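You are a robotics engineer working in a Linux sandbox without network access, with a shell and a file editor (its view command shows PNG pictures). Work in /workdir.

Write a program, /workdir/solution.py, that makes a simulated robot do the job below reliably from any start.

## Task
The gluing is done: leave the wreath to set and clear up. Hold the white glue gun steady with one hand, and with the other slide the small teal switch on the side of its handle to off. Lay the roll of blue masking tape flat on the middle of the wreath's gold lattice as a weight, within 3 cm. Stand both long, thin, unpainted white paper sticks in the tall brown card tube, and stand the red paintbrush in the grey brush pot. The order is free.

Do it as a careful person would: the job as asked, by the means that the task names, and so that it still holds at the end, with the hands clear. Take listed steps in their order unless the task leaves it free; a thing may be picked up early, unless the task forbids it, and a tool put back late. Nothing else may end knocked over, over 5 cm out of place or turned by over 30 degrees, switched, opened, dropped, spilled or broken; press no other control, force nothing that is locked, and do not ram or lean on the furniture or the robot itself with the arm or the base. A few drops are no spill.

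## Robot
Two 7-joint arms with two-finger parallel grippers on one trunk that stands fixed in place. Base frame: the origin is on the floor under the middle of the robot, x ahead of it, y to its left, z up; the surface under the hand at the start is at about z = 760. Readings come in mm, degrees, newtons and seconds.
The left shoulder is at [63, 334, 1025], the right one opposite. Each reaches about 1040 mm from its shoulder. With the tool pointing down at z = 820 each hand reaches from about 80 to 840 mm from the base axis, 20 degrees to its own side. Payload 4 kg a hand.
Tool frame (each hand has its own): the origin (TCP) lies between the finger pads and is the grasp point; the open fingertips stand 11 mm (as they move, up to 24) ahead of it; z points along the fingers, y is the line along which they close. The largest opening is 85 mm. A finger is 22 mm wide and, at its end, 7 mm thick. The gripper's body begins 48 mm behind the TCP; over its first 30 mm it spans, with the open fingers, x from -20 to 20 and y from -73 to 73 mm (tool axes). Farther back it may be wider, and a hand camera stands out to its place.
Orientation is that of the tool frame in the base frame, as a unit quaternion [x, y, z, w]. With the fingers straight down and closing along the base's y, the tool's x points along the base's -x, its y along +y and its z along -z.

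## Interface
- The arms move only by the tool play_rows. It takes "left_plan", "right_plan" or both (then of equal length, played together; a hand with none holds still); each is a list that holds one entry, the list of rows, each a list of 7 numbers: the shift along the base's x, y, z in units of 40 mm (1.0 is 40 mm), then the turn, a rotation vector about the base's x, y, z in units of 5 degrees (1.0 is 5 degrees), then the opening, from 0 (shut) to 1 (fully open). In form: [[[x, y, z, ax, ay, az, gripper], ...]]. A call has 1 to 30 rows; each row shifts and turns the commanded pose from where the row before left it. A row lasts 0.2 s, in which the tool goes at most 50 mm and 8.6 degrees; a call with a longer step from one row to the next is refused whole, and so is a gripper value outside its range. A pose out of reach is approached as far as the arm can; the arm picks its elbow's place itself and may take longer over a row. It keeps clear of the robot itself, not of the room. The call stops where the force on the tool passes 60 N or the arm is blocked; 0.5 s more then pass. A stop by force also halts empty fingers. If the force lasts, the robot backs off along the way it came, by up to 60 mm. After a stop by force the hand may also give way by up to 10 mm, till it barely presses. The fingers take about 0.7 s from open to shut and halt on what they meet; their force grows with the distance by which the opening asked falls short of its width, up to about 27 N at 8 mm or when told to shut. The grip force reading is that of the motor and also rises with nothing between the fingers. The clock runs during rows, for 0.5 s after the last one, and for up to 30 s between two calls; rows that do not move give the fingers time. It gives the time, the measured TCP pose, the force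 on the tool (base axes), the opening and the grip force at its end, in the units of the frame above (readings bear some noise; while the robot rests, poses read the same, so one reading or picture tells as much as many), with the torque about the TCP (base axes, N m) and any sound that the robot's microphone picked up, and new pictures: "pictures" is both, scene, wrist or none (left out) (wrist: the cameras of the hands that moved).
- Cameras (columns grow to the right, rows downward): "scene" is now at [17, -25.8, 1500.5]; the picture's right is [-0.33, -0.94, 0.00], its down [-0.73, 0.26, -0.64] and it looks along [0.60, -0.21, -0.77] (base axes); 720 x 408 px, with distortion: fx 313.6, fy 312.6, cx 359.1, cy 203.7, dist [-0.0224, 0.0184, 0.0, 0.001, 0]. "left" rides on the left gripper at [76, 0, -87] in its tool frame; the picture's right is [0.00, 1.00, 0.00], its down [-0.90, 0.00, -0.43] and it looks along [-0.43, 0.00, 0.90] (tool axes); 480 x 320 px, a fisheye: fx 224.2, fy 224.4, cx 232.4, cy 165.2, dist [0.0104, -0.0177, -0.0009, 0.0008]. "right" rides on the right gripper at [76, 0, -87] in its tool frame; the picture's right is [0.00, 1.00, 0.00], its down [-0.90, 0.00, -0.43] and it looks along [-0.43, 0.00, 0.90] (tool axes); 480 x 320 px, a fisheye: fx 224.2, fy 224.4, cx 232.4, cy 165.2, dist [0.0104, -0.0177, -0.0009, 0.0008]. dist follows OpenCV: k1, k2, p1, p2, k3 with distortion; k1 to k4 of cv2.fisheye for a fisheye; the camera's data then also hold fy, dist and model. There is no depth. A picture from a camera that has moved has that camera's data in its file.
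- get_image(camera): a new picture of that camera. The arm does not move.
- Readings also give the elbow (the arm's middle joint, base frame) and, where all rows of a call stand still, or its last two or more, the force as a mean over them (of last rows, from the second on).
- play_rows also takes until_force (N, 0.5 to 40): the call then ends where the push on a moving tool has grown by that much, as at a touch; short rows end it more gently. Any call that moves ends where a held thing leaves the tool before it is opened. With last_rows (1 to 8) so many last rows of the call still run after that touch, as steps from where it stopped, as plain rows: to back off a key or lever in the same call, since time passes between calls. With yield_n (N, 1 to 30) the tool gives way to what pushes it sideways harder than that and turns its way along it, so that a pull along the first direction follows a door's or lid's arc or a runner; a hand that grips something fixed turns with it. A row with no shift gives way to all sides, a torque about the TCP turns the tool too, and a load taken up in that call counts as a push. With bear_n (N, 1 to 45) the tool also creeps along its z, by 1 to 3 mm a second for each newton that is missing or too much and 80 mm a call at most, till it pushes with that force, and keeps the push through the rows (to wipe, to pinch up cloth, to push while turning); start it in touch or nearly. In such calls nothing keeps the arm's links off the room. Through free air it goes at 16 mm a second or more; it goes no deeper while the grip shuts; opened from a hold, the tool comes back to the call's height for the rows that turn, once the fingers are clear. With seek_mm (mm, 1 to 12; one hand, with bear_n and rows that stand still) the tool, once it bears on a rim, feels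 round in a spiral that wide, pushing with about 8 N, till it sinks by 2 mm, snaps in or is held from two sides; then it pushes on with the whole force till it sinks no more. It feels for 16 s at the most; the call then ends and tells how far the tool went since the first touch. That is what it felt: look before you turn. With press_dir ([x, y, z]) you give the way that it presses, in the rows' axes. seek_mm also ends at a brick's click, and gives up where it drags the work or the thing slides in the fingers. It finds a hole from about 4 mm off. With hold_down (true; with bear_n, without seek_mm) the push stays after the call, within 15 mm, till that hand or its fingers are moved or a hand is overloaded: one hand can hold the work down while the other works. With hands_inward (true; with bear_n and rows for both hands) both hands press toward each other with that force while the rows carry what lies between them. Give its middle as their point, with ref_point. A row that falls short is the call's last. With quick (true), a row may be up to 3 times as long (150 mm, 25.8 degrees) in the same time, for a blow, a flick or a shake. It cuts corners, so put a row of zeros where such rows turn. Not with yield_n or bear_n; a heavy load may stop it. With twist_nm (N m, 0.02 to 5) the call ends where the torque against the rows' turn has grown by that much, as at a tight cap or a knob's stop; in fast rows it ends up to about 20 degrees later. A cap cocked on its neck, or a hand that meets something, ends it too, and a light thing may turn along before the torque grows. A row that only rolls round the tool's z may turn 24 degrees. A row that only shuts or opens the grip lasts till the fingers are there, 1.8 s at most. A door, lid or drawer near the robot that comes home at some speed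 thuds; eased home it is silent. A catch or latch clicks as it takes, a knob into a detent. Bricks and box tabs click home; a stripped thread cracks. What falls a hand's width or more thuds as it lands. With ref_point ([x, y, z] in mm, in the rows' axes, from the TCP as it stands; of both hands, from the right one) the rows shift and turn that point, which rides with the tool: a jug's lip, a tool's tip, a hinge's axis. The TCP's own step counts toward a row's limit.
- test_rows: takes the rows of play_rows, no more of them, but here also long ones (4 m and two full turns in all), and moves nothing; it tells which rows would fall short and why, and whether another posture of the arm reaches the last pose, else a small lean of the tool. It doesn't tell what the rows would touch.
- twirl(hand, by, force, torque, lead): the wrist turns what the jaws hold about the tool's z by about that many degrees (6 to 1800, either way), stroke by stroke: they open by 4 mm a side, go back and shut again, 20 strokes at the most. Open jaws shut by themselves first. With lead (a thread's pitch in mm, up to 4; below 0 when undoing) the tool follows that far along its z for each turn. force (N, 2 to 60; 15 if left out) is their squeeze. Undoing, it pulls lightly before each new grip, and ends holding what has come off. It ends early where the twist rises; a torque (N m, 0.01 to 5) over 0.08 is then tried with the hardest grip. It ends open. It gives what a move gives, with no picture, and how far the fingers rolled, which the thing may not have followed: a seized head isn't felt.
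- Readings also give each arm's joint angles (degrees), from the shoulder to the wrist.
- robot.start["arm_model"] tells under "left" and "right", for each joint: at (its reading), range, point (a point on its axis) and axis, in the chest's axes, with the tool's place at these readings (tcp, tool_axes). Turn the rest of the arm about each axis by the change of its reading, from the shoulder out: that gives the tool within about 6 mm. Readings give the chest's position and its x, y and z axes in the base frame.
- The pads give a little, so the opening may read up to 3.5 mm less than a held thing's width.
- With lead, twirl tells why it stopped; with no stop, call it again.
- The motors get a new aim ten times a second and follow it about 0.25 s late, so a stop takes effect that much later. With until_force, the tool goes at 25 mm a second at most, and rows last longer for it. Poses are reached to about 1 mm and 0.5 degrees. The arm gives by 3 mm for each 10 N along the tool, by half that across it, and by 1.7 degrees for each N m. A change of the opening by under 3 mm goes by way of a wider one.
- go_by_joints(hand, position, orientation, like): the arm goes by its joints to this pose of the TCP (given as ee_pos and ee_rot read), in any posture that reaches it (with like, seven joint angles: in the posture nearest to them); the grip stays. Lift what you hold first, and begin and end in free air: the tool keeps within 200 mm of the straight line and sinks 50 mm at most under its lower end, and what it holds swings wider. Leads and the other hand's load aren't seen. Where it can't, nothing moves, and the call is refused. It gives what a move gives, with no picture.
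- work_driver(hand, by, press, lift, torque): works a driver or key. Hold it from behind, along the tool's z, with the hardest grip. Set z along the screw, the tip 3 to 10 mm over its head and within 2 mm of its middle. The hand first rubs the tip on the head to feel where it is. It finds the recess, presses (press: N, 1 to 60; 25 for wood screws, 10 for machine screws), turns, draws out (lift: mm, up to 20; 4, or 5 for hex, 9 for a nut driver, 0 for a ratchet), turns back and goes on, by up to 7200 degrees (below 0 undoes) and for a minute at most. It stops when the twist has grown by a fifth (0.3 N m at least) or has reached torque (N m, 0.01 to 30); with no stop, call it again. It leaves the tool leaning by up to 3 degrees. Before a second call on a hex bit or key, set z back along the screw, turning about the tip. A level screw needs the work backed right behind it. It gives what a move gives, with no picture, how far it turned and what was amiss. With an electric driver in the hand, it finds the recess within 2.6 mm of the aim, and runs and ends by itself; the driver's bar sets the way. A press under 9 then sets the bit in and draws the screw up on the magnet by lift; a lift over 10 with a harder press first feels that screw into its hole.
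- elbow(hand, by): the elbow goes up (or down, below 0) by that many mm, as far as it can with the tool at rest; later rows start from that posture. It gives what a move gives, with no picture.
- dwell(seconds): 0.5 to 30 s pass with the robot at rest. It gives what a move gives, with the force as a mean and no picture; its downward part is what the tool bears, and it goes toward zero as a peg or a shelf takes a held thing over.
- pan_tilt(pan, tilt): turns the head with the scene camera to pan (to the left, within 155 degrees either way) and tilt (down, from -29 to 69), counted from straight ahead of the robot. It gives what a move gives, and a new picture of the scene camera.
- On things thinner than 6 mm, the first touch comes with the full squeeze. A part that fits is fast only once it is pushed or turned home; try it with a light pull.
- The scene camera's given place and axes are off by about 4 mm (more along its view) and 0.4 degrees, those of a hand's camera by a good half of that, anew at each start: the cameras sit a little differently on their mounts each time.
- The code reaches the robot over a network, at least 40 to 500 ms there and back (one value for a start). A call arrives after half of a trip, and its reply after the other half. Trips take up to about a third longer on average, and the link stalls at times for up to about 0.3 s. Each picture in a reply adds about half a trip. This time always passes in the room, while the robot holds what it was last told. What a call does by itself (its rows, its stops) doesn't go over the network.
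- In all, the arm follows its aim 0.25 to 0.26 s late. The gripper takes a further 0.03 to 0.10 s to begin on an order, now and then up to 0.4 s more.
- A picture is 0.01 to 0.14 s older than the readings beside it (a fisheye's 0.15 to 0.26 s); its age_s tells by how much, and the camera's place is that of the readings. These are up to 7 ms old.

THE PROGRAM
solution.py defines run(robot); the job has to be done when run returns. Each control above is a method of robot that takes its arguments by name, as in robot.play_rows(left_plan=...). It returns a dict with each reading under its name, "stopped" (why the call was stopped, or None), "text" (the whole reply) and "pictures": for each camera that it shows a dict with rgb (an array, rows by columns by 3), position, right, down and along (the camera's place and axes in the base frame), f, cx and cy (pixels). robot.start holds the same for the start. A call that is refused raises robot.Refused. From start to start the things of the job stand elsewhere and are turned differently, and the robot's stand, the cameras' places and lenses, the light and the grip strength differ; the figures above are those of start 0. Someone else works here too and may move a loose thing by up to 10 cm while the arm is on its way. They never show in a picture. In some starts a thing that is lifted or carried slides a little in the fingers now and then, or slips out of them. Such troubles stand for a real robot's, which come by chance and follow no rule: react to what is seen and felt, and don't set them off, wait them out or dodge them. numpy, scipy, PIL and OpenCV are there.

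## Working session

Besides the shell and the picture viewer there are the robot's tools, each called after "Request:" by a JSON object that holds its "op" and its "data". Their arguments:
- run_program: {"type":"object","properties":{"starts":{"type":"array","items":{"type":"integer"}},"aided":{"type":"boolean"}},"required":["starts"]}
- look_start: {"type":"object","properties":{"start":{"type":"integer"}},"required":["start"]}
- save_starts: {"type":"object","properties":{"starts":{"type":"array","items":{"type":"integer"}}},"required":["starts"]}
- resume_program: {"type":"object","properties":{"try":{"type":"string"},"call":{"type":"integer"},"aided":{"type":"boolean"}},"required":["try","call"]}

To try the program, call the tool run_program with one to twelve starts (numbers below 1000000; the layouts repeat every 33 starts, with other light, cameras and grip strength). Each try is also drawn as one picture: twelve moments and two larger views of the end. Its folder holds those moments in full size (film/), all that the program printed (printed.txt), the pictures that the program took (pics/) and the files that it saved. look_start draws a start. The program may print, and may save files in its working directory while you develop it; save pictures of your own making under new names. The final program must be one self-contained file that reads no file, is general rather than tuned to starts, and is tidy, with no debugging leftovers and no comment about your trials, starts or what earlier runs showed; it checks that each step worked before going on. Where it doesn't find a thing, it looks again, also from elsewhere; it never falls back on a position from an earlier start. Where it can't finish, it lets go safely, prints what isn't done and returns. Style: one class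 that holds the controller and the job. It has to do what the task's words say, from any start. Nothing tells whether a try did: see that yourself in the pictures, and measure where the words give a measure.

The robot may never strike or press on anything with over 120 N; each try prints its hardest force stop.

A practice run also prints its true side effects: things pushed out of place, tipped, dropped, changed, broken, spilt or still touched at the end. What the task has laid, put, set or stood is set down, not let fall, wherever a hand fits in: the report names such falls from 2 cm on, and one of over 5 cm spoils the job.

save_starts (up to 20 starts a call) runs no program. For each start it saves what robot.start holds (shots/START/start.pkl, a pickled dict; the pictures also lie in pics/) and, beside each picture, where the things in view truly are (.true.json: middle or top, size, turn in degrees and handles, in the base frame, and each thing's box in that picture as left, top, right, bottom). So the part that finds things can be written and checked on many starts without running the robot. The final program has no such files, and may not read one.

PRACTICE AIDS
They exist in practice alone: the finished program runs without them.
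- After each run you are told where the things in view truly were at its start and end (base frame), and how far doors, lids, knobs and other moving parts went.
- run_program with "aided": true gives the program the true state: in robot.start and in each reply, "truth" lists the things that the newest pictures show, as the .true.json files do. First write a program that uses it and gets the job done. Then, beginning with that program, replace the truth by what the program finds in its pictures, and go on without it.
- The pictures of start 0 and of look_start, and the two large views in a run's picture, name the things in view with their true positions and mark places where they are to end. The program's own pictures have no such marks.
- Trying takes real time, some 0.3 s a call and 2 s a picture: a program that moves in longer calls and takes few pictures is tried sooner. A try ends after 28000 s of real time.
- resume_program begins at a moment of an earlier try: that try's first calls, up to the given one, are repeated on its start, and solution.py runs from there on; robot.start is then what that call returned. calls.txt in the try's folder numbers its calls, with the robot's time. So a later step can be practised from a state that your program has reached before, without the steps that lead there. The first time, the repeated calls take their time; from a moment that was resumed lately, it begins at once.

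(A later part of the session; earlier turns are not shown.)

Request:
{"op": "run_program", "data": {"starts": [0,1,2,3], "aided": true}}

```text
start 0: the program ran to its end; ended at 305 s after 208 calls; force stops 0; side effects: none; picture: runs/007_start0/film.png
truly, at the start (base frame, mm): glue gun middle [628.0, 236.0, 779.0], turned -89.0 degrees; masking tape middle [759.0, -330.0, 772.0], turned 86.0 degrees; lattice top [834.0, -38.0, 788.0], turned -90.0 degrees; unpainted paper stick middle [418.0, -127.0, 763.0], turned 78.0 degrees; tall card tube middle [508.0, -456.0, 870.0], turned -165.0 degrees; unpainted paper stick middle [480.0, -100.0, 763.0], turned -90.0 degrees; art brush middle [573.0, -265.0, 765.0], turned -54.0 degrees; brush pot middle [347.0, 162.0, 809.0], turned 179.0 degrees
truly, at the end (base frame, mm): glue gun middle [629.0, 235.0, 779.0], turned -88.0 degrees; glue gun switch middle [642.0, 291.0, 792.0], slid to -0.0 (shut 0.0, open 7.0); masking tape middle [835.0, -38.0, 801.0], turned 155.0 degrees; lattice top [834.0, -38.0, 788.0], turned -90.0 degrees; unpainted paper stick middle [523.0, -430.0, 967.0], turned 62.0 degrees; tall card tube middle [508.0, -456.0, 870.0], turned -165.0 degrees; unpainted paper stick middle [517.0, -425.0, 969.0], turned -138.0 degrees; art brush middle [324.0, 180.0, 857.0], turned 139.0 degrees; brush pot middle [347.0, 162.0, 809.0], turned 179.0 degrees
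truly, parts that move: fitted glue stick slides from 0 (shut) to 88 (open) mm: 22 at the start, 22 to 22 on the way, 22 at the end; glue gun trigger turns from 0 (shut) to 20 (open) degrees: -0 at the start, -0 to -0 on the way, -0 at the end; glue gun switch slides from 0 (shut) to 7 (open) mm: 7 at the start, -0 to 7 on the way, -0 at the end; wire stand turns from 0 (shut) to 115 (open) degrees: 0 at the start, 0 to 0 on the way, 0 at the end; wire hanging loop turns from 0 (shut) to 120 (open) degrees: -0 at the start, -0 to -0 on the way, -0 at the end; first fern leaf middle turns from -60 (shut) to 60 (open) degrees: 0 at the start, 0 to 0 on the way, 0 at the end; second fern leaf middle turns from -60 (shut) to 60 (open) degrees: -0 at the start, -0 to -0 on the way, -0 at the end; fifth tuft of red petals turns from -35 (shut) to 65 (open) degrees: 0 at the start, 0 to 0 on the way, 0 at the end
#179 t=265.2 play r [480.0, -20.1, 784.5] F[-0.2, -0.2, -0.3] w30.0 g0.0 
#182 t=268.0 play r [480.0, -20.2, 784.5] F[0.6, 0.0, -0.4] w5.7 g24.2 
#183 t=270.5 play r [480.2, -20.2, 898.1] F[0.0, -0.5, 0.3] w5.7 g24.7 
  >> lifted stick [461.0, -141.0, 877.0] -99.0 5 [873.0, 880.0] in tool [-122.4    0.    21. ]
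  >> lifted brush [324.0, 180.0, 857.0] 139.0 54 [764.0, 951.0] in tool [ 173.  -185.9   41.7]
#186 t=274.0 go_b r [478.1, -28.6, 1016.5] F[-0.6, -0.2, -0.5] w5.7 g24.9  dq=1.2 dp=0.5 J[-20, 50, -72, 81, 12, 66, 28]
#187 t=276.0 go_b r [501.7, -118.7, 1244.1] F[-0.1, 0.6, -0.2] w5.7 g24.9  dq=0.6 dp=0.9 J[-49, 53, -94, 79, -12, 65, 38]
#188 t=278.1 go_b r [522.0, -296.0, 1300.0] F[-0.9, -0.1, 0.7] w5.7 g24.6  dq=0.2 dp=0.5 J[-78, 51, -96, 84, -24, 61, 60]
#189 t=280.2 go_b r [481.1, -463.3, 1349.3] F[-1.0, -0.1, 1.1] w5.7 g24.9  dq=7.3 dp=0.8 J[-108, 45, -94, 90, -44, 60, 87]
  >> held stick stick [496.0, -447.0, 1228.0] 114.0 90 [1024.0, 1432.0] in tool [-121.4   -0.6   21.4]
  >> hover stick stick [496.0, -447.0, 1228.0] 115.0 90 [1024.0, 1432.0] in tool [-121.4   -0.6   21.4]
#194 t=283.9 play r [481.9, -463.6, 1350.0] F[0.5, 0.1, 0.1] w5.7 g24.5 
#195 t=286.9 play r [482.2, -464.1, 1130.8] F[-0.3, 0.4, -0.5] w5.7 g24.8 
#196 t=288.1 play r [495.9, -448.0, 1114.4] F[0.9, 0.1, 0.0] w5.7 g24.9 
#197 t=290.5 play r [494.9, -447.5, 1094.7] F[-0.3, 0.3, 0.2] w5.7 g25.1 {'until_force': 2.0} touch
  >> down stick stick [523.0, -430.0, 967.0] 62.0 77 [767.0, 1167.0] in tool [-125.4    7.4   40.2]
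  >> down stick stick [505.0, -437.0, 971.0] -138.0 86 [768.0, 1175.0] in tool [-122.5   -0.4   22.4]
#199 t=292.0 play r [495.5, -448.1, 1094.4] F[-0.4, 0.0, 0.4] w24.3 g0.0 
#200 t=293.6 play r [446.8, -499.0, 1110.3] F[-0.1, 0.6, -0.2] w24.3 g0.1 
#201 t=295.5 play r [419.8, -525.7, 1111.2] F[1.6, -0.6, -0.2] w70.1 g0.0 
  >> stood stick stick [523.0, -430.0, 967.0] 62.0 77 [767.0, 1167.0] in tool [-37.3   5.6 197.7]
  >> stood stick stick [517.0, -425.0, 969.0] -138.0 80 [768.0, 1171.0] in tool [-36.1  -2.2 196. ]
  >> stood stick stick [523.0, -430.0, 967.0] 62.0 77 [767.0, 1167.0] in tool [-37.3   5.6 197.7]
  >> stood stick stick [517.0, -425.0, 969.0] -138.0 80 [768.0, 1171.0] in tool [-36.1  -2.2 196. ]
#205 t=300.3 go_b r [437.2, -587.2, 1118.6] F[-0.3, 0.6, -0.1] w70.1 g0.0  dq=1.5 dp=0.4 J[-82, 24, -50, 77, -6, 81, 40]
#206 t=303.7 go_b r [420.3, -620.0, 1269.8] F[-0.1, -0.5, -0.5] w70.1 g0.1  dq=0.1 dp=0.4 J[-57, 11, -28, 57, 10, 93, -12]
All done.

start 1: the program ran to its end; ended at 220 s after 159 calls; force stops 0; side effects: none; picture: runs/007_start1/film.png
truly, at the start (base frame, mm): glue gun middle [578.0, 336.0, 779.0], turned -89.0 degrees; masking tape middle [676.0, -259.0, 772.0], turned 175.0 degrees; lattice top [784.0, 62.0, 788.0], turned -90.0 degrees; unpainted paper stick middle [405.0, 137.0, 763.0], turned 104.0 degrees; tall card tube middle [368.0, -278.0, 870.0], turned 107.0 degrees; unpainted paper stick middle [263.0, 50.0, 763.0], turned 87.0 degrees; art brush middle [545.0, -177.0, 765.0], turned 87.0 degrees; brush pot middle [398.0, 404.0, 809.0], turned 115.0 degrees
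truly, at the end (base frame, mm): glue gun middle [578.0, 336.0, 779.0], turned -89.0 degrees; masking tape middle [785.0, 63.0, 801.0], turned -141.0 degrees; lattice top [784.0, 62.0, 788.0], turned -90.0 degrees; unpainted paper stick middle [353.0, -304.0, 967.0], turned 59.0 degrees; tall card tube middle [368.0, -278.0, 870.0], turned 107.0 degrees; unpainted paper stick middle [347.0, -301.0, 969.0], turned 71.0 degrees; art brush middle [386.0, 431.0, 857.0], turned 119.0 degrees; brush pot middle [398.0, 404.0, 809.0], turned 115.0 degrees
truly, parts that move: glue gun trigger turns from 0 (shut) to 20 (open) degrees: -0 at the start, -0 to -0 on the way, -0 at the end; fourth tuft of red petals turns from -35 (shut) to 65 (open) degrees: 0 at the start, 0 to 0 on the way, 0 at the end; third tuft of red petals turns from -35 (shut) to 65 (open) degrees: 0 at the start, 0 to 0 on the way, 0 at the end; fifth tuft of red petals turns from -35 (shut) to 65 (open) degrees: 0 at the start, 0 to 0 on the way, 0 at the end; glue gun switch slides from 0 (shut) to 7 (open) mm: 7 at the start, 7 to 7 on the way, 7 at the end; wire hanging loop turns from 0 (shut) to 120 (open) degrees: -0 at the start, -0 to -0 on the way, -0 at the end; wire stand turns from 0 (shut) to 115 (open) degrees: 0 at the start, 0 to 0 on the way, 0 at the end; first fern leaf middle turns from -60 (shut) to 60 (open) degrees: 0 at the start, 0 to 0 on the way, 0 at the end
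.0 go_b l [256.3, -70.9, 904.0] F[-1.0, -0.4, 0.8] w30.2 g0.0  dq=2.7 dp=0.4 J[29, 40, -56, 98, 37, 63, -4]
#130 t=177.7 play l [257.2, -70.7, 806.0] F[-0.6, -1.0, -0.5] w30.2 g0.1 
#131 t=180.2 play l [257.0, -70.5, 783.5] F[0.6, 0.2, 0.6] w30.2 g0.2 {'until_force': 2.0} touch
#132 t=180.9 play l [256.8, -70.3, 784.5] F[-0.1, 0.0, -0.4] w30.2 g0.0 
#135 t=183.7 play l [256.8, -70.3, 784.5] F[0.4, -0.3, 0.7] w5.5 g30.6 
#136 t=185.6 play l [256.7, -69.6, 899.9] F[0.5, -0.4, 1.0] w5.5 g31.2 
  >> lifted stick [264.0, 51.0, 878.0] 87.0 0 [875.0, 881.0] in tool [-120.7   -0.8   22. ]
#139 t=190.0 go_b l [286.8, -281.6, 1388.1] F[0.2, -0.5, 0.4] w5.5 g30.8  dq=1.1 dp=0.5 J[6, 34, -89, 70, 14, 33, 35]
#140 t=194.9 go_b l [361.8, -250.8, 1349.7] F[0.2, -0.7, 0.9] w5.5 g31.0  dq=79.8 dp=0.8 J[5, 33, -55, 77, -69, 47, 98] LIKE[0, 59, -103, 77, 11, 27, 47]
  >> held stick stick [356.0, -271.0, 1229.0] 0.0 90 [1025.0, 1433.0] in tool [-1.206e+02 -1.000e-01  2.110e+01]
  >> hover stick stick [356.0, -271.0, 1229.0] 1.0 90 [1025.0, 1433.0] in tool [-1.206e+02 -1.000e-01  2.110e+01]
#145 t=198.6 play l [361.0, -251.8, 1350.9] F[-0.7, 0.4, 0.2] w5.5 g30.2 
#146 t=201.5 play l [361.7, -251.3, 1129.6] F[0.1, 0.4, 0.2] w5.5 g30.9 
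#147 t=202.7 play l [355.8, -270.8, 1116.0] F[0.5, 0.1, 0.0] w5.5 g30.5 
#148 t=205.2 play l [354.6, -270.9, 1093.5] F[-0.6, -0.2, 0.8] w5.5 g30.3 {'until_force': 2.0} touch
  >> down stick stick [352.0, -304.0, 967.0] 59.0 77 [767.0, 1166.0] in tool [-124.2   -5.8   40.6]
  >> down stick stick [352.0, -283.0, 971.0] 70.0 86 [768.0, 1175.0] in tool [-121.5   -0.5   20.1]
#150 t=206.7 play l [354.5, -270.9, 1093.7] F[-0.8, -0.2, 0.4] w23.9 g0.0 
#151 t=208.2 play l [373.8, -204.0, 1110.6] F[0.4, -0.8, 0.2] w23.9 g0.1 
#152 t=210.2 play l [385.5, -166.4, 1109.8] F[-0.2, 0.1, -0.4] w70.1 g0.0 
  >> stood stick stick [353.0, -304.0, 967.0] 59.0 77 [767.0, 1166.0] in tool [-37.3  -4.5 197.7]
  >> stood stick stick [347.0, -301.0, 969.0] 71.0 80 [768.0, 1170.0] in tool [-36.5   2.1 195.4]
  >> stood stick stick [353.0, -304.0, 967.0] 59.0 77 [767.0, 1166.0] in tool [-37.3  -4.5 197.7]
  >> stood stick stick [347.0, -301.0, 969.0] 71.0 80 [768.0, 1170.0] in tool [-36.5   2.1 195.4]
#156 t=214.6 go_b l [594.0, 210.4, 1140.7] F[0.0, -0.2, 0.1] w70.1 g0.1  dq=2.6 dp=0.5 J[-5, 19, -6, 73, -23, 72, 43]
#157 t=217.8 go_b l [419.5, 620.7, 1270.1] F[0.6, 1.0, 0.4] w70.1 g0.0  dq=4.8 dp=0.9 J[-20, 9, 23, 59, -3, 92, -4]
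Not done: the glue gun isn't switched off

start 2: the program ran to its end; ended at 362 s after 183 calls; force stops 0; side effects: none; picture: runs/007_start2/film.png
truly, at the start (base frame, mm): glue gun middle [678.0, 336.0, 779.0], turned -89.0 degrees; masking tape middle [880.0, -294.0, 772.0], turned 166.0 degrees; lattice top [884.0, 62.0, 788.0], turned -90.0 degrees; unpainted paper stick middle [459.0, -60.0, 763.0], turned -76.0 degrees; tall card tube middle [479.0, -391.0, 870.0], turned 61.0 degrees; unpainted paper stick middle [530.0, 0.0, 763.0], turned -90.0 degrees; art brush middle [593.0, 87.0, 765.0], turned -89.0 degrees; brush pot middle [442.0, 505.0, 809.0], turned 169.0 degrees
truly, at the end (base frame, mm): glue gun middle [678.0, 336.0, 779.0], turned -89.0 degrees; masking tape middle [884.0, 63.0, 801.0], turned -150.0 degrees; lattice top [884.0, 62.0, 788.0], turned -90.0 degrees; unpainted paper stick middle [489.0, -362.0, 967.0], turned -106.0 degrees; tall card tube middle [479.0, -391.0, 870.0], turned 61.0 degrees; unpainted paper stick middle [482.0, -359.0, 969.0], turned -124.0 degrees; art brush middle [451.0, 476.0, 857.0], turned -67.0 degrees; brush pot middle [442.0, 505.0, 809.0], turned 169.0 degrees
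truly, parts that move: glue gun trigger turns from 0 (shut) to 20 (open) degrees: -0 at the start, -0 to -0 on the way, -0 at the end; glue gun switch slides from 0 (shut) to 7 (open) mm: 7 at the start, -0 to 7 on the way, -0 at the end; fitted glue stick slides from 0 (shut) to 88 (open) mm: 22 at the start, 22 to 22 on the way, 22 at the end; wire stand turns from 0 (shut) to 115 (open) degrees: 0 at the start, 0 to 0 on the way, 0 at the end; wire hanging loop turns from 0 (shut) to 120 (open) degrees: -0 at the start, -0 to -0 on the way, -0 at the end; first fern leaf tip turns from -60 (shut) to 60 (open) degrees: -0 at the start, -0 to -0 on the way, -0 at the end; second fern leaf tip turns from -60 (shut) to 60 (open) degrees: -0 at the start, -0 to -0 on the way, -0 at the end; first fern leaf middle turns from -60 (shut) to 60 (open) degrees: 0 at the start, 0 to 0 on the way, 0 at the end
30.4, 121.2, 784.7] F[-0.6, 0.7, -0.1] w5.4 g37.8 
#157 t=310.7 play r [529.6, 122.0, 898.8] F[0.1, 0.5, -0.5] w5.4 g37.3 
  >> lifted stick [530.0, 1.0, 877.0] -90.0 2 [874.0, 880.0] in tool [-121.     0.    22.4]
#160 t=315.8 go_b r [644.7, 19.5, 1032.3] F[0.2, -0.3, -0.6] w5.4 g37.7  dq=1.4 dp=0.5 J[4, 51, -43, 46, 7, 75, 53]
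#161 t=318.5 go_b r [712.3, -152.4, 1231.2] F[0.4, -0.7, 0.1] w5.4 g38.2  dq=2.8 dp=0.8 J[-26, 45, -60, 46, -7, 70, 70]
#162 t=321.1 go_b r [663.3, -350.8, 1448.0] F[0.0, 0.1, 0.3] w5.4 g37.7  dq=1.3 dp=0.4 J[-58, 41, -81, 45, -17, 66, 85]
#163 t=323.7 go_b r [572.3, -394.8, 1382.8] F[-0.5, 0.8, 0.7] w5.4 g37.7  dq=16.4 dp=0.2 J[-78, 37, -74, 66, -44, 73, 93] LIKE[-79, 45, -89, 66, -27, 67, 84]
#164 t=326.0 go_b r [454.6, -405.5, 1349.9] F[0.1, 0.0, -0.6] w5.4 g37.3  dq=16.0 dp=0.7 J[-101, 38, -82, 87, -53, 79, 93] LIKE[-100, 49, -98, 87, -38, 68, 82]
  >> held stick stick [466.0, -386.0, 1229.0] 150.0 90 [1025.0, 1433.0] in tool [-120.9    0.2   22.6]
  >> hover stick stick [466.0, -386.0, 1229.0] 150.0 90 [1025.0, 1433.0] in tool [-120.9    0.2   22.6]
#169 t=332.4 play r [454.9, -405.3, 1350.0] F[-0.5, 0.4, 1.4] w5.4 g37.5 
#170 t=335.9 play r [456.6, -405.1, 1130.5] F[-0.6, 0.2, 0.4] w5.4 g37.8 
#171 t=337.6 play r [465.5, -387.0, 1115.7] F[0.1, -0.2, -0.9] w5.4 g38.0 
#172 t=340.5 play r [464.6, -386.0, 1093.4] F[-0.4, 0.8, 0.7] w5.4 g38.1 {'until_force': 2.0} touch
  >> down stick stick [488.0, -362.0, 967.0] -106.0 77 [767.0, 1167.0] in tool [-124.     8.2   40.7]
  >> down stick stick [472.0, -374.0, 971.0] -126.0 86 [768.0, 1175.0] in tool [-121.2    0.4   22. ]
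#174 t=343.4 play r [464.7, -386.1, 1093.5] F[0.0, 0.0, 0.0] w23.9 g0.0 
#175 t=345.5 play r [430.7, -446.5, 1110.5] F[-0.9, -0.4, -1.3] w23.9 g0.1 
#176 t=347.9 play r [410.9, -483.8, 1109.8] F[0.1, -1.0, -0.8] w69.9 g0.2 
  >> stood stick stick [489.0, -362.0, 967.0] -106.0 77 [767.0, 1167.0] in tool [-34.5   7.1 200. ]
  >> stood stick stick [482.0, -359.0, 969.0] -124.0 81 [768.0, 1171.0] in tool [-33.4  -0.5 198.1]
  >> stood stick stick [489.0, -362.0, 967.0] -106.0 77 [767.0, 1167.0] in tool [-34.5   7.1 200. ]
  >> stood stick stick [482.0, -359.0, 969.0] -124.0 81 [768.0, 1171.0] in tool [-33.4  -0.5 198.1]
#180 t=355.1 go_b r [429.5, -562.4, 1125.6] F[0.6, 0.2, -0.7] w69.9 g0.0  dq=2.3 dp=0.3 J[-76, 22, -43, 75, -8, 87, 47]
#181 t=359.2 go_b r [420.4, -620.0, 1270.4] F[-0.6, -0.3, -0.6] w69.9 g0.0  dq=0.6 dp=0.6 J[-58, 11, -28, 58, 10, 93, -12]
All done.

start 3: the program ran to its end; ended at 310 s after 179 calls; force stops 0; side effects: none; picture: runs/007_start3/film.png
truly, at the start (base frame, mm): glue gun middle [628.0, 236.0, 779.0], turned -89.0 degrees; masking tape middle [875.0, -367.0, 772.0], turned 160.0 degrees; lattice top [834.0, -38.0, 788.0], turned -90.0 degrees; unpainted paper stick middle [391.0, -175.0, 763.0], turned 110.0 degrees; tall card tube middle [562.0, -290.0, 870.0], turned 114.0 degrees; unpainted paper stick middle [480.0, -99.0, 763.0], turned -90.0 degrees; art brush middle [543.0, -107.0, 765.0], turned 101.0 degrees; brush pot middle [365.0, 355.0, 809.0], turned -50.0 degrees
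truly, at the end (base frame, mm): glue gun middle [628.0, 235.0, 778.0], turned -88.0 degrees; glue gun switch middle [641.0, 291.0, 792.0], slid to -0.0 (shut 0.0, open 7.0); masking tape middle [836.0, -37.0, 801.0], turned -177.0 degrees; lattice top [834.0, -38.0, 788.0], turned -90.0 degrees; unpainted paper stick middle [563.0, -258.0, 970.0], turned 70.0 degrees; tall card tube middle [562.0, -290.0, 870.0], turned 114.0 degrees; unpainted paper stick middle [571.0, -261.0, 967.0], turned -110.0 degrees; art brush middle [348.0, 380.0, 857.0], turned 120.0 degrees; brush pot middle [365.0, 355.0, 809.0], turned -50.0 degrees
truly, parts that move: fitted glue stick slides from 0 (shut) to 88 (open) mm: 22 at the start, 22 to 22 on the way, 22 at the end; glue gun trigger turns from 0 (shut) to 20 (open) degrees: -0 at the start, -0 to -0 on the way, -0 at the end; wire stand turns from 0 (shut) to 115 (open) degrees: 0 at the start, 0 to 0 on the way, 0 at the end; glue gun switch slides from 0 (shut) to 7 (open) mm: 7 at the start, -0 to 7 on the way, -0 at the end; wire hanging loop turns from 0 (shut) to 120 (open) degrees: -0 at the start, -0 to -0 on the way, -0 at the end; second fern leaf middle turns from -60 (shut) to 60 (open) degrees: -0 at the start, -0 to -0 on the way, -0 at the end; first fern leaf middle turns from -60 (shut) to 60 (open) degrees: 0 at the start, 0 to 0 on the way, 0 at the end; second fern leaf tip turns from -60 (shut) to 60 (open) degrees: -0 at the start, -0 to -0 on the way, -0 at the end
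, 783.4] F[-1.1, -0.6, 0.6] w31.1 g0.2 {'until_force': 2.0} touch
#150 t=263.3 play r [349.3, -60.5, 784.8] F[0.4, 0.3, 0.4] w30.4 g0.0 
#153 t=266.8 play r [349.2, -60.4, 784.7] F[-0.2, 0.7, 0.2] w5.5 g29.8 
#154 t=268.8 play r [349.5, -60.3, 900.5] F[0.4, -0.3, -0.7] w5.5 g29.5 
  >> lifted stick [392.0, -175.0, 878.0] 110.0 1 [875.0, 881.0] in tool [-122.6    0.7   22.1]
#157 t=273.2 go_b r [297.3, -40.2, 987.5] F[-0.8, 0.1, 0.2] w5.5 g29.7  dq=0.2 dp=0.4 J[-23, 34, -78, 108, 9, 55, 44]
#158 t=275.7 go_b r [300.1, -8.0, 1117.7] F[-0.1, -0.3, -0.3] w5.5 g29.6  dq=0.7 dp=0.4 J[-48, 31, -92, 109, -21, 50, 60]
#159 t=277.5 go_b r [449.8, -103.6, 1233.8] F[0.7, -0.3, 0.6] w5.5 g29.5  dq=0.9 dp=0.5 J[-66, 40, -96, 100, -27, 48, 69]
#160 t=279.6 go_b r [538.6, -304.9, 1350.4] F[0.3, 0.3, 0.9] w5.5 g30.0  dq=13.4 dp=0.9 J[-85, 41, -90, 90, -49, 55, 90] LIKE[-84, 49, -99, 90, -35, 48, 81]
  >> held stick stick [550.0, -286.0, 1227.0] 168.0 90 [1023.0, 1431.0] in tool [-122.8    0.5   21. ]
  >> hover stick stick [550.0, -286.0, 1227.0] 168.0 90 [1023.0, 1431.0] in tool [-122.8    0.5   21. ]
#165 t=284.6 play r [537.3, -304.0, 1350.0] F[-0.2, -0.4, 0.3] w5.5 g29.8 
#166 t=288.0 play r [539.1, -303.1, 1131.5] F[-0.1, -0.7, -0.3] w5.5 g29.2 
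#167 t=289.4 play r [550.0, -286.2, 1115.2] F[1.3, -0.4, 0.6] w5.5 g29.5 
#168 t=291.9 play r [549.6, -286.0, 1094.8] F[-0.3, -0.1, 1.5] w5.5 g30.0 {'until_force': 2.0} touch
  >> down stick stick [557.0, -275.0, 971.0] 69.0 86 [768.0, 1175.0] in tool [-122.7    0.5   20.9]
  >> down stick stick [571.0, -261.0, 967.0] -110.0 77 [767.0, 1166.0] in tool [-125.6    5.7   40.2]
#170 t=294.0 play r [549.1, -286.9, 1095.0] F[-0.8, -0.4, -0.8] w24.0 g0.0 
#171 t=295.8 play r [514.6, -346.4, 1109.9] F[-0.5, 0.9, 0.6] w24.0 g0.1 
#172 t=298.0 play r [493.2, -380.6, 1111.2] F[0.3, 1.0, 0.9] w70.4 g0.0 
  >> stood stick stick [563.0, -258.0, 970.0] 70.0 81 [767.0, 1172.0] in tool [-34.7  -0.8 196.4]
  >> stood stick stick [571.0, -261.0, 967.0] -110.0 77 [767.0, 1166.0] in tool [-36.3   7.7 199.2]
  >> stood stick stick [563.0, -258.0, 970.0] 70.0 81 [767.0, 1172.0] in tool [-34.7  -0.8 196.4]
  >> stood stick stick [571.0, -261.0, 967.0] -110.0 77 [767.0, 1166.0] in tool [-36.3   7.7 199.2]
#176 t=303.9 go_b r [490.3, -509.4, 1126.4] F[0.1, 0.4, 0.2] w70.4 g0.0  dq=2.9 dp=0.4 J[-70, 22, -46, 78, -9, 78, 42]
#177 t=307.5 go_b r [419.7, -620.4, 1269.8] F[0.6, -0.8, 0.2] w70.4 g0.0  dq=0.2 dp=0.5 J[-57, 11, -28, 58, 10, 93, -12]
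All done.
```

```bash
cd /workdir && ls && wc -l src/* dev.py aided.py && cat src/a_head.py src/b_geom.py src/bb_shapes.py
```

```text
__pycache__
aided.py
base.py
cam0.py
dev.py
exp1.py
exp2.py
exp3.py
kin0.py
mk.sh
mont.py
pics
recs.py
runs
shots
solution.py
src
start0
tr.py
v
   50 src/a_head.py
  115 src/b_geom.py
   45 src/bb_shapes.py
  219 src/d_ctrl.py
  316 src/e_job.py
   47 dev.py
   27 aided.py
  819 total
"""Clear up after gluing a wreath: switch the glue gun off, weight the lattice with the tape,
stand the red brush in its pot and the two paper sticks in the card tube.

Lengths are in mm and angles in degrees, in the robot's base frame. A pose is a pair of a position
and a matrix whose columns are the tool's axes.
"""
import cv2
import numpy as np
from scipy import ndimage, optimize
from scipy.spatial import distance
from scipy.spatial.transform import Rotation

HANDS = ("left", "right")
UP = np.array([0.0, 0.0, 1.0])
TABLE = 760.0

# The arms and hands.
UPPER_ARM, FOREARM, WRIST_TO_TCP = 421.0, 314.4, 309.5
FULL_OPENING = 85.0
FINGERTIP = 24.0                      # how far the shut fingertips stand ahead of the TCP
FINGER_WIDTH = 22.0
HAND_CAMERA = np.array([76.0, 0.0, -87.0])
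LINK_BALLS = [(1, 3, 7, 54.0), (3, 5, 6, 52.0), (5, 6, 3, 48.0)]    # joint, joint, balls, radius
HAND_BALLS = np.array([                                             # x, y, z, radius in the tool frame
    [0, 0, -108, 44], [0, 20, -66, 24], [0, -20, -66, 24], [78, 0, -92, 24], [-46, 0, -92, 31],
    [55, 25, -155, 30], [55, -25, -155, 30]], float)
NO_BALLS = np.empty((0, 4))
JOINT_MARGIN = 6.0

LEG_LIMITS = np.array([35, 30, 45, 35, 60, 45, 100.0])               # the most a joint turns in one leg
TRAVEL_GAP = 35.0
SIDE_LIMIT, FRONT_LIMIT = 950.0, 1050.0
HEAD = np.array([0.0, 0.0, 1500.0])
TRUNK_BALLS = np.array([[0, 0, z, 60] for z in range(760, 1440, 50)] + [[*HEAD, 140]], float)

# The things of the job.
SWITCH_TOP, HANDLE_TOP = TABLE + 34.5, TABLE + 30.5
SWITCH_TRAVEL = 7.0
HANDLE_GRIP = np.array([-71.0, 16.0, TABLE + 23])     # from the switch, in the gun's frame
HANDLE_BEARING = -13.0                                # up the handle, in the gun's frame
TAPE_OUTER, TAPE_INNER, TAPE_HEIGHT = 56.0, 38.0, 25.0
LATTICE_TOP, WREATH_RADIUS = TABLE + 28, 150.0
HOLDER_RADIUS = 40.0
HOLDER_HEIGHT = {"tube": 220.0, "pot": 98.0}
ROD_DEPTH = 20.5                                      # how far ahead of the TCP a held rod lies
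RODS = {    # held: from the foot to the grip; foot, lean: how far behind the holder's middle it is set, how steeply
    "brush": {"length": 225.0, "radius": 4.5, "held": 150.0, "holder": "pot", "foot": 18.0, "lean": 21.0},
    "stick": {"length": 408.0, "radius": 3.0, "held": 325.0, "holder": "tube", "foot": 14.0, "lean": 7.5},
}


# ---------------------------------------------------------------- geometry

def unit(vector):
    return vector / np.linalg.norm(vector, axis=-1, keepdims=True)


def heading(angle):
    """The level unit vector at this angle from the base's x."""
    return np.array([np.cos(np.radians(angle)), np.sin(np.radians(angle)), 0.0])


def bearing(vector):
    return np.degrees(np.arctan2(vector[1], vector[0]))


def turn(axis, angle):
    return Rotation.from_rotvec(np.radians(angle) * np.asarray(axis, float)).as_matrix()


def at_height(point, z):
    return np.array([point[0], point[1], z], float)


def tool_axes(camera_side, lean=0.0):
    """Fingers down, the hand camera toward camera_side; then the fingers lean toward that side."""
    x = heading(camera_side)
    y = np.cross(-UP, x)
    return turn(y, lean) @ np.column_stack([x, y, -UP])


def shifted(pose, shift):
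    return pose[0] + shift, pose[1]


def finger_balls(opening):
    """Balls over both fingers and their links, which draw back as they open."""
    share = opening / FULL_OPENING
    tip, half = FINGERTIP - 13 * share ** 3, opening / 2
    joint, knuckle = np.array([half + 20, tip - 51]), np.array([51 + 7 * share, -63 - 24 * share])
    outline = [(half + 2, tip - 11, 13), (half + 7, tip - 32, 15), (*joint, 16), (*(joint + knuckle) / 2, 16),
               (*knuckle, 16)]
    return np.array([[0, side * y, z, radius] for side in (1, -1) for y, z, radius in outline])


def rod_balls(start, end, radius):
    count = int(np.linalg.norm(end - start) / radius) + 2
    return np.column_stack([np.linspace(start, end, count), np.full(count, radius)])


def cross_matrix(v):
    return np.array([[0, -v[2], v[1]], [v[2], 0, -v[0]], [-v[1], v[0], 0]])


def forward(arm, joints):
    """For rows of joint angles: each joint's point and axis, the TCP and the tool's axes."""
    joints = np.atleast_2d(joints)
    spin = np.tile(np.eye(3), (len(joints), 1, 1))
    shift = np.tile(arm["chest"], (len(joints), 1))
    points, axes = [], []
    for point, axis, angle in zip(arm["point"], unit(arm["axis"]), np.radians(joints - arm["at"]).T):
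        points.append(spin @ point + shift)
        axes.append(spin @ axis)
        k = cross_matrix(axis)
        spin = spin @ (np.eye(3) + np.sin(angle)[:, None, None] * k + (1 - np.cos(angle))[:, None, None] * (k @ k))
        shift = points[-1] - spin @ point
    return np.stack(points, 1), np.stack(axes, 1), spin @ arm["tcp"] + shift, spin @ arm["tool_axes"].T


def converge(arm, joints, position, axes, rounds=6):
    """Take rows of joint angles to their poses by the least motion; also tells which got there."""
    for done in range(rounds + 1):
        points, hinges, tcp, tool = forward(arm, joints)
        twist = Rotation.from_matrix(axes @ tool.transpose(0, 2, 1)).as_rotvec()
        error = np.hstack([(position - tcp) / 300, twist])
        if done == rounds:
            return joints, np.linalg.norm(error, axis=1) < 0.003
        jacobian = np.concatenate([np.cross(hinges, tcp[:, None] - points) / 300, hinges], 2)
        normal = jacobian.transpose(0, 2, 1) @ jacobian + 1e-3 * np.eye(6)
        step = np.degrees(jacobian @ np.linalg.solve(normal, error[..., None]))[..., 0]
        joints = joints + step / np.maximum(1, np.abs(step).max(1, keepdims=True) / 20)


def postures(arm, pose):
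    """Rough joint angles for a pose, for elbows all the way from inward over up to outward."""
    points, hinges, _, straight_tool = (part[0] for part in forward(arm, np.zeros(7)))
    sense = np.sign(hinges.sum(1))
    span = pose[0] - WRIST_TO_TCP * pose[1][:, 2] - points[1]
    length = np.linalg.norm(span)
    if not 250 < length < UPPER_ARM + FOREARM - 4:
        return np.empty((0, 7))
    along = (UPPER_ARM ** 2 - FOREARM ** 2 + length ** 2) / (2 * length)
    side = unit(np.cross(span, UP))
    swivel = np.radians(np.arange(-82.0, 83.0, 15.0))[:, None]
    out = np.cos(swivel) * unit(np.cross(side, span)) + np.sin(swivel) * side
    elbow = along * unit(span) + np.sqrt(UPPER_ARM ** 2 - along ** 2) * out
    upper, fore = unit(elbow), unit(span - elbow)
    hinge = unit(np.cross(upper, fore))
    upper_frame, fore_frame = (np.stack([np.cross(hinge, link), hinge, link], 2) for link in (upper, fore))
    wrist = fore_frame.transpose(0, 2, 1) @ pose[1] @ straight_tool.T
    joints = np.column_stack([Rotation.from_matrix(upper_frame).as_euler("ZYZ", degrees=True),
                              np.degrees(np.arccos((upper * fore).sum(1))),
                              Rotation.from_matrix(wrist).as_euler("ZYZ", degrees=True)])
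    flipped = joints * [1, 1, 1, 1, 1, -1, 1] + [0, 0, 0, 0, 180, 0, 180]
    return (np.vstack([joints, flipped]) * sense + 180) % 360 - 180


def arm_balls(arm, joints, carried):
    """Balls that cover the arm's links, then those carried in the tool frame: centres and radii."""
    points, _, tcp, tool = forward(arm, joints)
    centres = [np.linspace(points[:, a], points[:, b], count + 1, axis=1)[:, 1:] for a, b, count, _ in LINK_BALLS]
    centres.append(tcp[:, None] + carried[:, :3] @ tool.transpose(0, 2, 1))
    radii = [np.full(count, radius) for _, _, count, radius in LINK_BALLS] + [carried[:, 3]]
    return np.concatenate(centres, 1), np.concatenate(radii)


def tape_pinch(centre, facing, lean, side):
    """The pose that pinches the wall of the roll lying on centre, on its left (side 1) or right (-1)."""
    axes = tool_axes(facing, lean)
    wall = (TAPE_OUTER + TAPE_INNER) / 2 - 2
    lowest_edge = centre + 5 * UP + side * wall * heading(facing + 90) + (lean - 38) / 2.5 * heading(facing)
    return lowest_edge - axes @ [-FINGER_WIDTH / 2, 0, FINGERTIP], axes


def pick_path(kind, rod):
    """The way down to a lying rod (foot, top), with the hand camera toward its top."""
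    along = unit(rod[1] - rod[0])
    grip = at_height(rod[1] - (RODS[kind]["length"] - RODS[kind]["held"]) * along, TABLE + FINGERTIP)
    return [(grip + rise * UP, tool_axes(bearing(along))) for rise in (120, 60, 0)]


def stand_path(kind, centre, facing, hold, others):
    """The way of a held rod into its holder, ending with the hand drawn back.

    hold tells how far from its foot the rod is gripped and by how much it has swung in the fingers.
    The rod goes in upright, beside any that is there already, and is then leaned away from the hand.
    """
    spec, depth = RODS[kind], HOLDER_HEIGHT[RODS[kind]["holder"]]
    if others:
        aside = heading(others[0] + 90)
        entry = centre + 14 * aside * (-1 if aside @ heading(facing) > 0 else 1)
        foot, last_lean = entry, spec["lean"] / 2
    else:
        entry, foot, last_lean = centre, centre - spec["foot"] * heading(facing), spec["lean"]
    path = []
    for spot, rise, lean in ((entry, depth + 45, 0), (entry, depth / 2 + 30, 0), (entry, 45, 0),
                             (foot, 30, last_lean), (foot, 0, last_lean)):
        along_rod = tool_axes(facing, 90 - lean)[:, 0]
        axes = tool_axes(facing, 90 - lean + hold[1])
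        path.append((spot + rise * UP + hold[0] * along_rod - ROD_DEPTH * axes[:, 2], axes))
    return path + [shifted(path[-1], 25 * UP - 70 * heading(facing))]


def resting_rod(kind, centre, facing):
    """Both ends of the part of a rod that stands out of its holder, leaning toward facing."""
    spec = RODS[kind]
    foot = centre - (spec["foot"] + 6) * heading(facing)
    rim = centre + (HOLDER_RADIUS - 6) * heading(facing) + HOLDER_HEIGHT[spec["holder"]] * UP
    return rim, foot + spec["length"] * unit(rim - foot)
```

```bash
cd /workdir && cat src/d_ctrl.py
```

```text
class WreathJob:
    """The controller of both arms and the head, and the job that they do."""

    def __init__(self, robot):
        self.robot = robot
        self.state = dict(robot.start)
        chest = np.array(self.state["chest position"], float)
        self.arms = {hand: {"chest": chest, **{key: np.array(value, float) for key, value in model.items()}}
                     for hand, model in self.state["arm_model"].items()}
        self.opening = {hand: FULL_OPENING for hand in HANDS}
        self.load = {hand: NO_BALLS for hand in HANDS}             # balls round what a hand holds
        self.obstacles = {}                                        # name: balls round a tall thing
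        self.floor = TABLE + 220                                   # until the table has been looked at
        self.random = np.random.default_rng(0)
        self.resting = set()                                       # the hands that are out of the way
        self.overview = None                                       # the newest picture of the whole table
        self.holders = {}                                          # tube, pot: where it stands
        self.taken_at = {}                                         # hand: the pose in which it took its load
        self.stood = {kind: [] for kind in RODS}                   # for each rod in its holder, where it leans to

    # ------------------------------------------------------------ controller

    def call(self, control, **arguments):
        reply = getattr(self.robot, control)(**arguments)
        self.state.update(reply)
        return reply

    def pose(self, hand):
        return (np.array(self.state[hand + "_ee_pos"], float),
                Rotation.from_quat(self.state[hand + "_ee_rot"]).as_matrix())

    def joints(self, hand):
        return np.array(self.state[hand + "_joint angles"], float)

    def width(self, hand):
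        return self.state[hand + "_gripper_width"]

    def play(self, hand, shift=(0, 0, 0), spin=(0, 0, 0), speed=150.0, rows=1, **options):
        """Shift and turn the tool evenly, at this speed in mm/s. Tells why it stopped, or None."""
        shift, spin = np.asarray(shift, float), np.asarray(spin, float)
        rows = max(rows, int(np.ceil(max(np.linalg.norm(shift) / (0.2 * speed), np.linalg.norm(spin) / 5))))
        row = [*map(float, shift / rows / 40), *map(float, spin / rows / 5), self.opening[hand] / FULL_OPENING]
        for first in range(0, rows, 30):
            reply = self.call("play_rows", **{hand + "_plan": [[row] * min(30, rows - first)]}, **options)
            if reply["stopped"]:
                return reply["stopped"]
        return None

    def move(self, hand, pose, **options):
        """Go straight to a pose. Tells why the tool stopped, or None."""
        position, axes = self.pose(hand)
        spin = Rotation.from_matrix(pose[1] @ axes.T).as_rotvec(degrees=True)
        return self.play(hand, pose[0] - position, spin, **options)

    def grip(self, hand, opening):
        """Set the fingers and give them time; tells the width that they came to."""
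        self.opening[hand] = opening
        self.play(hand, rows=3)
        return self.width(hand)

    def photo(self, camera):
        if camera != "scene":
            self.call("dwell", seconds=0.5)
        return self.call("get_image", camera=camera)["pictures"][camera]

    def head_photo(self, target):
        offset = target - HEAD
        tilt = np.degrees(np.arctan2(-offset[2], np.hypot(*offset[:2])))
        self.call("pan_tilt", pan=float(bearing(offset)), tilt=float(np.clip(tilt, -25, 68)))
        return self.photo("scene")

    # ------------------------------------------------------------ planning

    def carried(self, hand):
        return np.vstack([HAND_BALLS, finger_balls(self.opening[hand]), self.load[hand]])

    def gaps(self, hand, centres, radii, ignore=()):
        """How far these balls are from the tall things, the trunk and the other arm."""
        other = HANDS[hand == "left"]
        other_centres, other_radii = arm_balls(self.arms[other], self.joints(other), self.carried(other))
        fixed = np.vstack([TRUNK_BALLS, np.column_stack([other_centres[0], other_radii])]
                          + [balls for name, balls in self.obstacles.items() if name not in ignore])
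        nearest = (distance.cdist(centres.reshape(-1, 3), fixed[:, :3]) - fixed[:, 3]).min(1)
        return nearest.reshape(len(centres), -1) - radii

    def link_clearance(self, hand, joints):
        return self.gaps(hand, *arm_balls(self.arms[hand], joints, NO_BALLS)).min(1)

    def clearance(self, hand, joints, carried=None, floor=None, ignore=()):
        """For rows of joint angles, the least gap of the arm and what it carries to anything else."""
        carried = self.carried(hand) if carried is None else carried
        centres, radii = arm_balls(self.arms[hand], joints, carried)
        bounds = [centres[..., 2] - (self.floor if floor is None else floor),
                  SIDE_LIMIT - np.abs(centres[..., 1]), FRONT_LIMIT - centres[..., 0]]
        outer = np.minimum(self.gaps(hand, centres, radii, ignore), np.min(bounds, 0) - radii).min(1)
        own, tool = slice(0, LINK_BALLS[0][2] + 2), slice(-len(carried), None)
        apart = np.linalg.norm(centres[:, own, None] - centres[:, None, tool], axis=3)
        return np.minimum(outer, (apart - radii[own, None] - radii[tool]).min((1, 2)))

    def joint_room(self, hand, joints):
        low, high = self.arms[hand]["range"].T
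        return np.minimum(joints - low, high - joints).min(1)

    def hidden_share(self, hand, joints, spots):
        """For rows of joint angles, the share of these spots that the arm hides from the head camera."""
        centres, radii = arm_balls(self.arms[hand], joints, HAND_BALLS)
        rays, offsets = spots - HEAD, centres - HEAD
        along = np.clip(offsets @ rays.T / (rays ** 2).sum(1), 0, 1)
        misses = np.linalg.norm(offsets[:, :, None] - along[..., None] * rays, axis=3)
        return (misses < radii[:, None] + 25).any(1).mean(1)

    def best_posture(self, hand, paths, penalties=None, start=None, watch=None, **scene):
        """Choose among tool paths (lists of poses, as many in each) and the postures to begin them in.

        Gives the cost, the path's index and the first joint angles, or None. The spots in watch should
        stay in the head camera's view at the first pose.
        """
        arm = self.arms[hand]
        seeds = [postures(arm, path[0]) for path in paths]
        owner = np.repeat(np.arange(len(paths)), [len(seed) for seed in seeds])
        joints = first = np.vstack(seeds)
        room, gap = np.full((2, len(joints)), np.inf)
        for stage in range(len(paths[0])):
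            if not len(joints):
                return None
            position, axes = (np.array([path[stage][part] for path in paths])[owner] for part in (0, 1))
            joints, reached = converge(arm, joints, position, axes)
            first = first if stage else joints
            room = np.minimum(room, self.joint_room(hand, joints))
            gap = np.minimum(gap, self.clearance(hand, joints, **scene))
            keep = reached & (room > JOINT_MARGIN) & (gap > 0)
            joints, first, owner, room, gap = joints[keep], first[keep], owner[keep], room[keep], gap[keep]
        if not len(joints):
            return None
        travel = np.linalg.norm(first - (self.joints(hand) if start is None else start), axis=1)
        cost = travel / 130 + np.abs(joints - first).max(1) / 60
        cost += 3 * np.exp(-(room - JOINT_MARGIN) / 10) + 4 * np.exp(-gap / 20)
        cost += 2 * np.exp(-np.abs(first[:, 5]) / 12) + 1.5 * (first[:, 5] < 0)     # a straight or flipped wrist
        cost += 2 * np.exp(-(self.link_clearance(hand, first) - 30) / 35)
        if penalties is not None:
            cost += np.asarray(penalties)[owner]
        if watch is not None:
            cost += 12 * self.hidden_share(hand, first, watch)
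        best = np.argmin(cost)
        return cost[best], owner[best], first[best]

    def route(self, hand, goal):
        """Joint angles to pass on a clear way to the goal, found by trying detours of growing size."""
        start = self.joints(hand)
        ends = self.clearance(hand, np.array([start, goal]))

        def clear(corners):
            joints = np.vstack([np.linspace(a, b, int(np.abs(b - a).max() / 3) + 2)
                                for a, b in zip(corners, corners[1:])])
            needed = [gap - 4 + 0.7 * np.abs(joints - end).max(1) for gap, end in zip(ends, (start, goal))]
            return np.all(self.clearance(hand, joints) > np.minimum(TRAVEL_GAP, np.minimum(*needed)))

        if clear([start, goal]):
            return [goal]
        low, high = self.arms[hand]["range"].T
        for count, spread in ((1, 12), (1, 25), (2, 20), (1, 45), (2, 35), (3, 30), (2, 55), (3, 50)):
            shares = np.sort(self.random.uniform(0, 1, (400, count, 1)), 1)
            vias = start + shares * (goal - start) + self.random.normal(0, spread, (400, count, 7))
            vias = np.clip(vias, low + JOINT_MARGIN, high - JOINT_MARGIN)
            vias = vias[self.clearance(hand, vias.reshape(-1, 7)).reshape(-1, count).min(1) > TRAVEL_GAP]
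            ways = [np.vstack([start, via, goal]) for via in vias]
            for way in sorted(ways, key=lambda way: np.linalg.norm(np.diff(way, axis=0), axis=1).sum())[:80]:
                if clear(way):
                    return list(way[1:])
        raise RuntimeError(f"no clear way for the {hand} arm")

    def travel(self, hand, goal):
        """Take the arm through free air to these joint angles, in short legs."""
        self.resting.discard(hand)
        corners = self.route(hand, goal)
        for _ in range(30):
            way = corners[0] - self.joints(hand)
            legs = int(np.max(np.abs(way) / LEG_LIMITS)) + 1
            joints = self.joints(hand) + way / legs
            _, _, tcp, tool = forward(self.arms[hand], joints)
            reply = self.call("go_by_joints", hand=hand, position=tcp[0].tolist(), like=joints.tolist(),
                              orientation=Rotation.from_matrix(tool[0]).as_quat().tolist())
            if reply["stopped"]:
                raise RuntimeError(f"the {hand} arm was stopped: {reply['stopped']}")
            if legs == 1:
                corners.pop(0)
            if not corners:
                return
            if np.abs(self.joints(hand) - joints).max() > 12:
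                corners = self.route(hand, goal)
        raise RuntimeError(f"the {hand} arm doesn't get where it should")

    def reach(self, hand, paths, penalties=None, **scene):
        """Travel to the beginning of the best of these tool paths, and tell which that is."""
        choice = self.best_posture(hand, paths, penalties, **scene)
        if choice is None:
            raise RuntimeError(f"the {hand} arm has no posture for its next step")
        self.travel(hand, choice[2])
        return choice[1]

    def rest(self):
        """Hold the hands high and to their sides, out of the head camera's view of the table."""
        for hand, side in sorted(zip(HANDS, (1, -1)), key=lambda entry: entry[0] == "left"):
            if hand not in self.resting:
                self.reach(hand, [[(np.array([420.0, side * 620.0, 1270.0]), tool_axes(camera_side, lean))]
                                  for camera_side in range(0, 360, 45) for lean in (-20, 0, 20)])
                self.resting.add(hand)

    def touch(self, hand, shift, force=2.0, speed=15.0):
        """Go on by this shift until something is felt; tells whether it was."""
        return self.play(hand, shift, speed=speed, until_force=force) is not None

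    def glide(self, hand, pose, **options):
        """Go straight to a pose, where nothing should be in the way."""
        stopped = self.move(hand, pose, **options)
        if stopped:
            raise RuntimeError(f"the {hand} hand was stopped: {stopped}")
```

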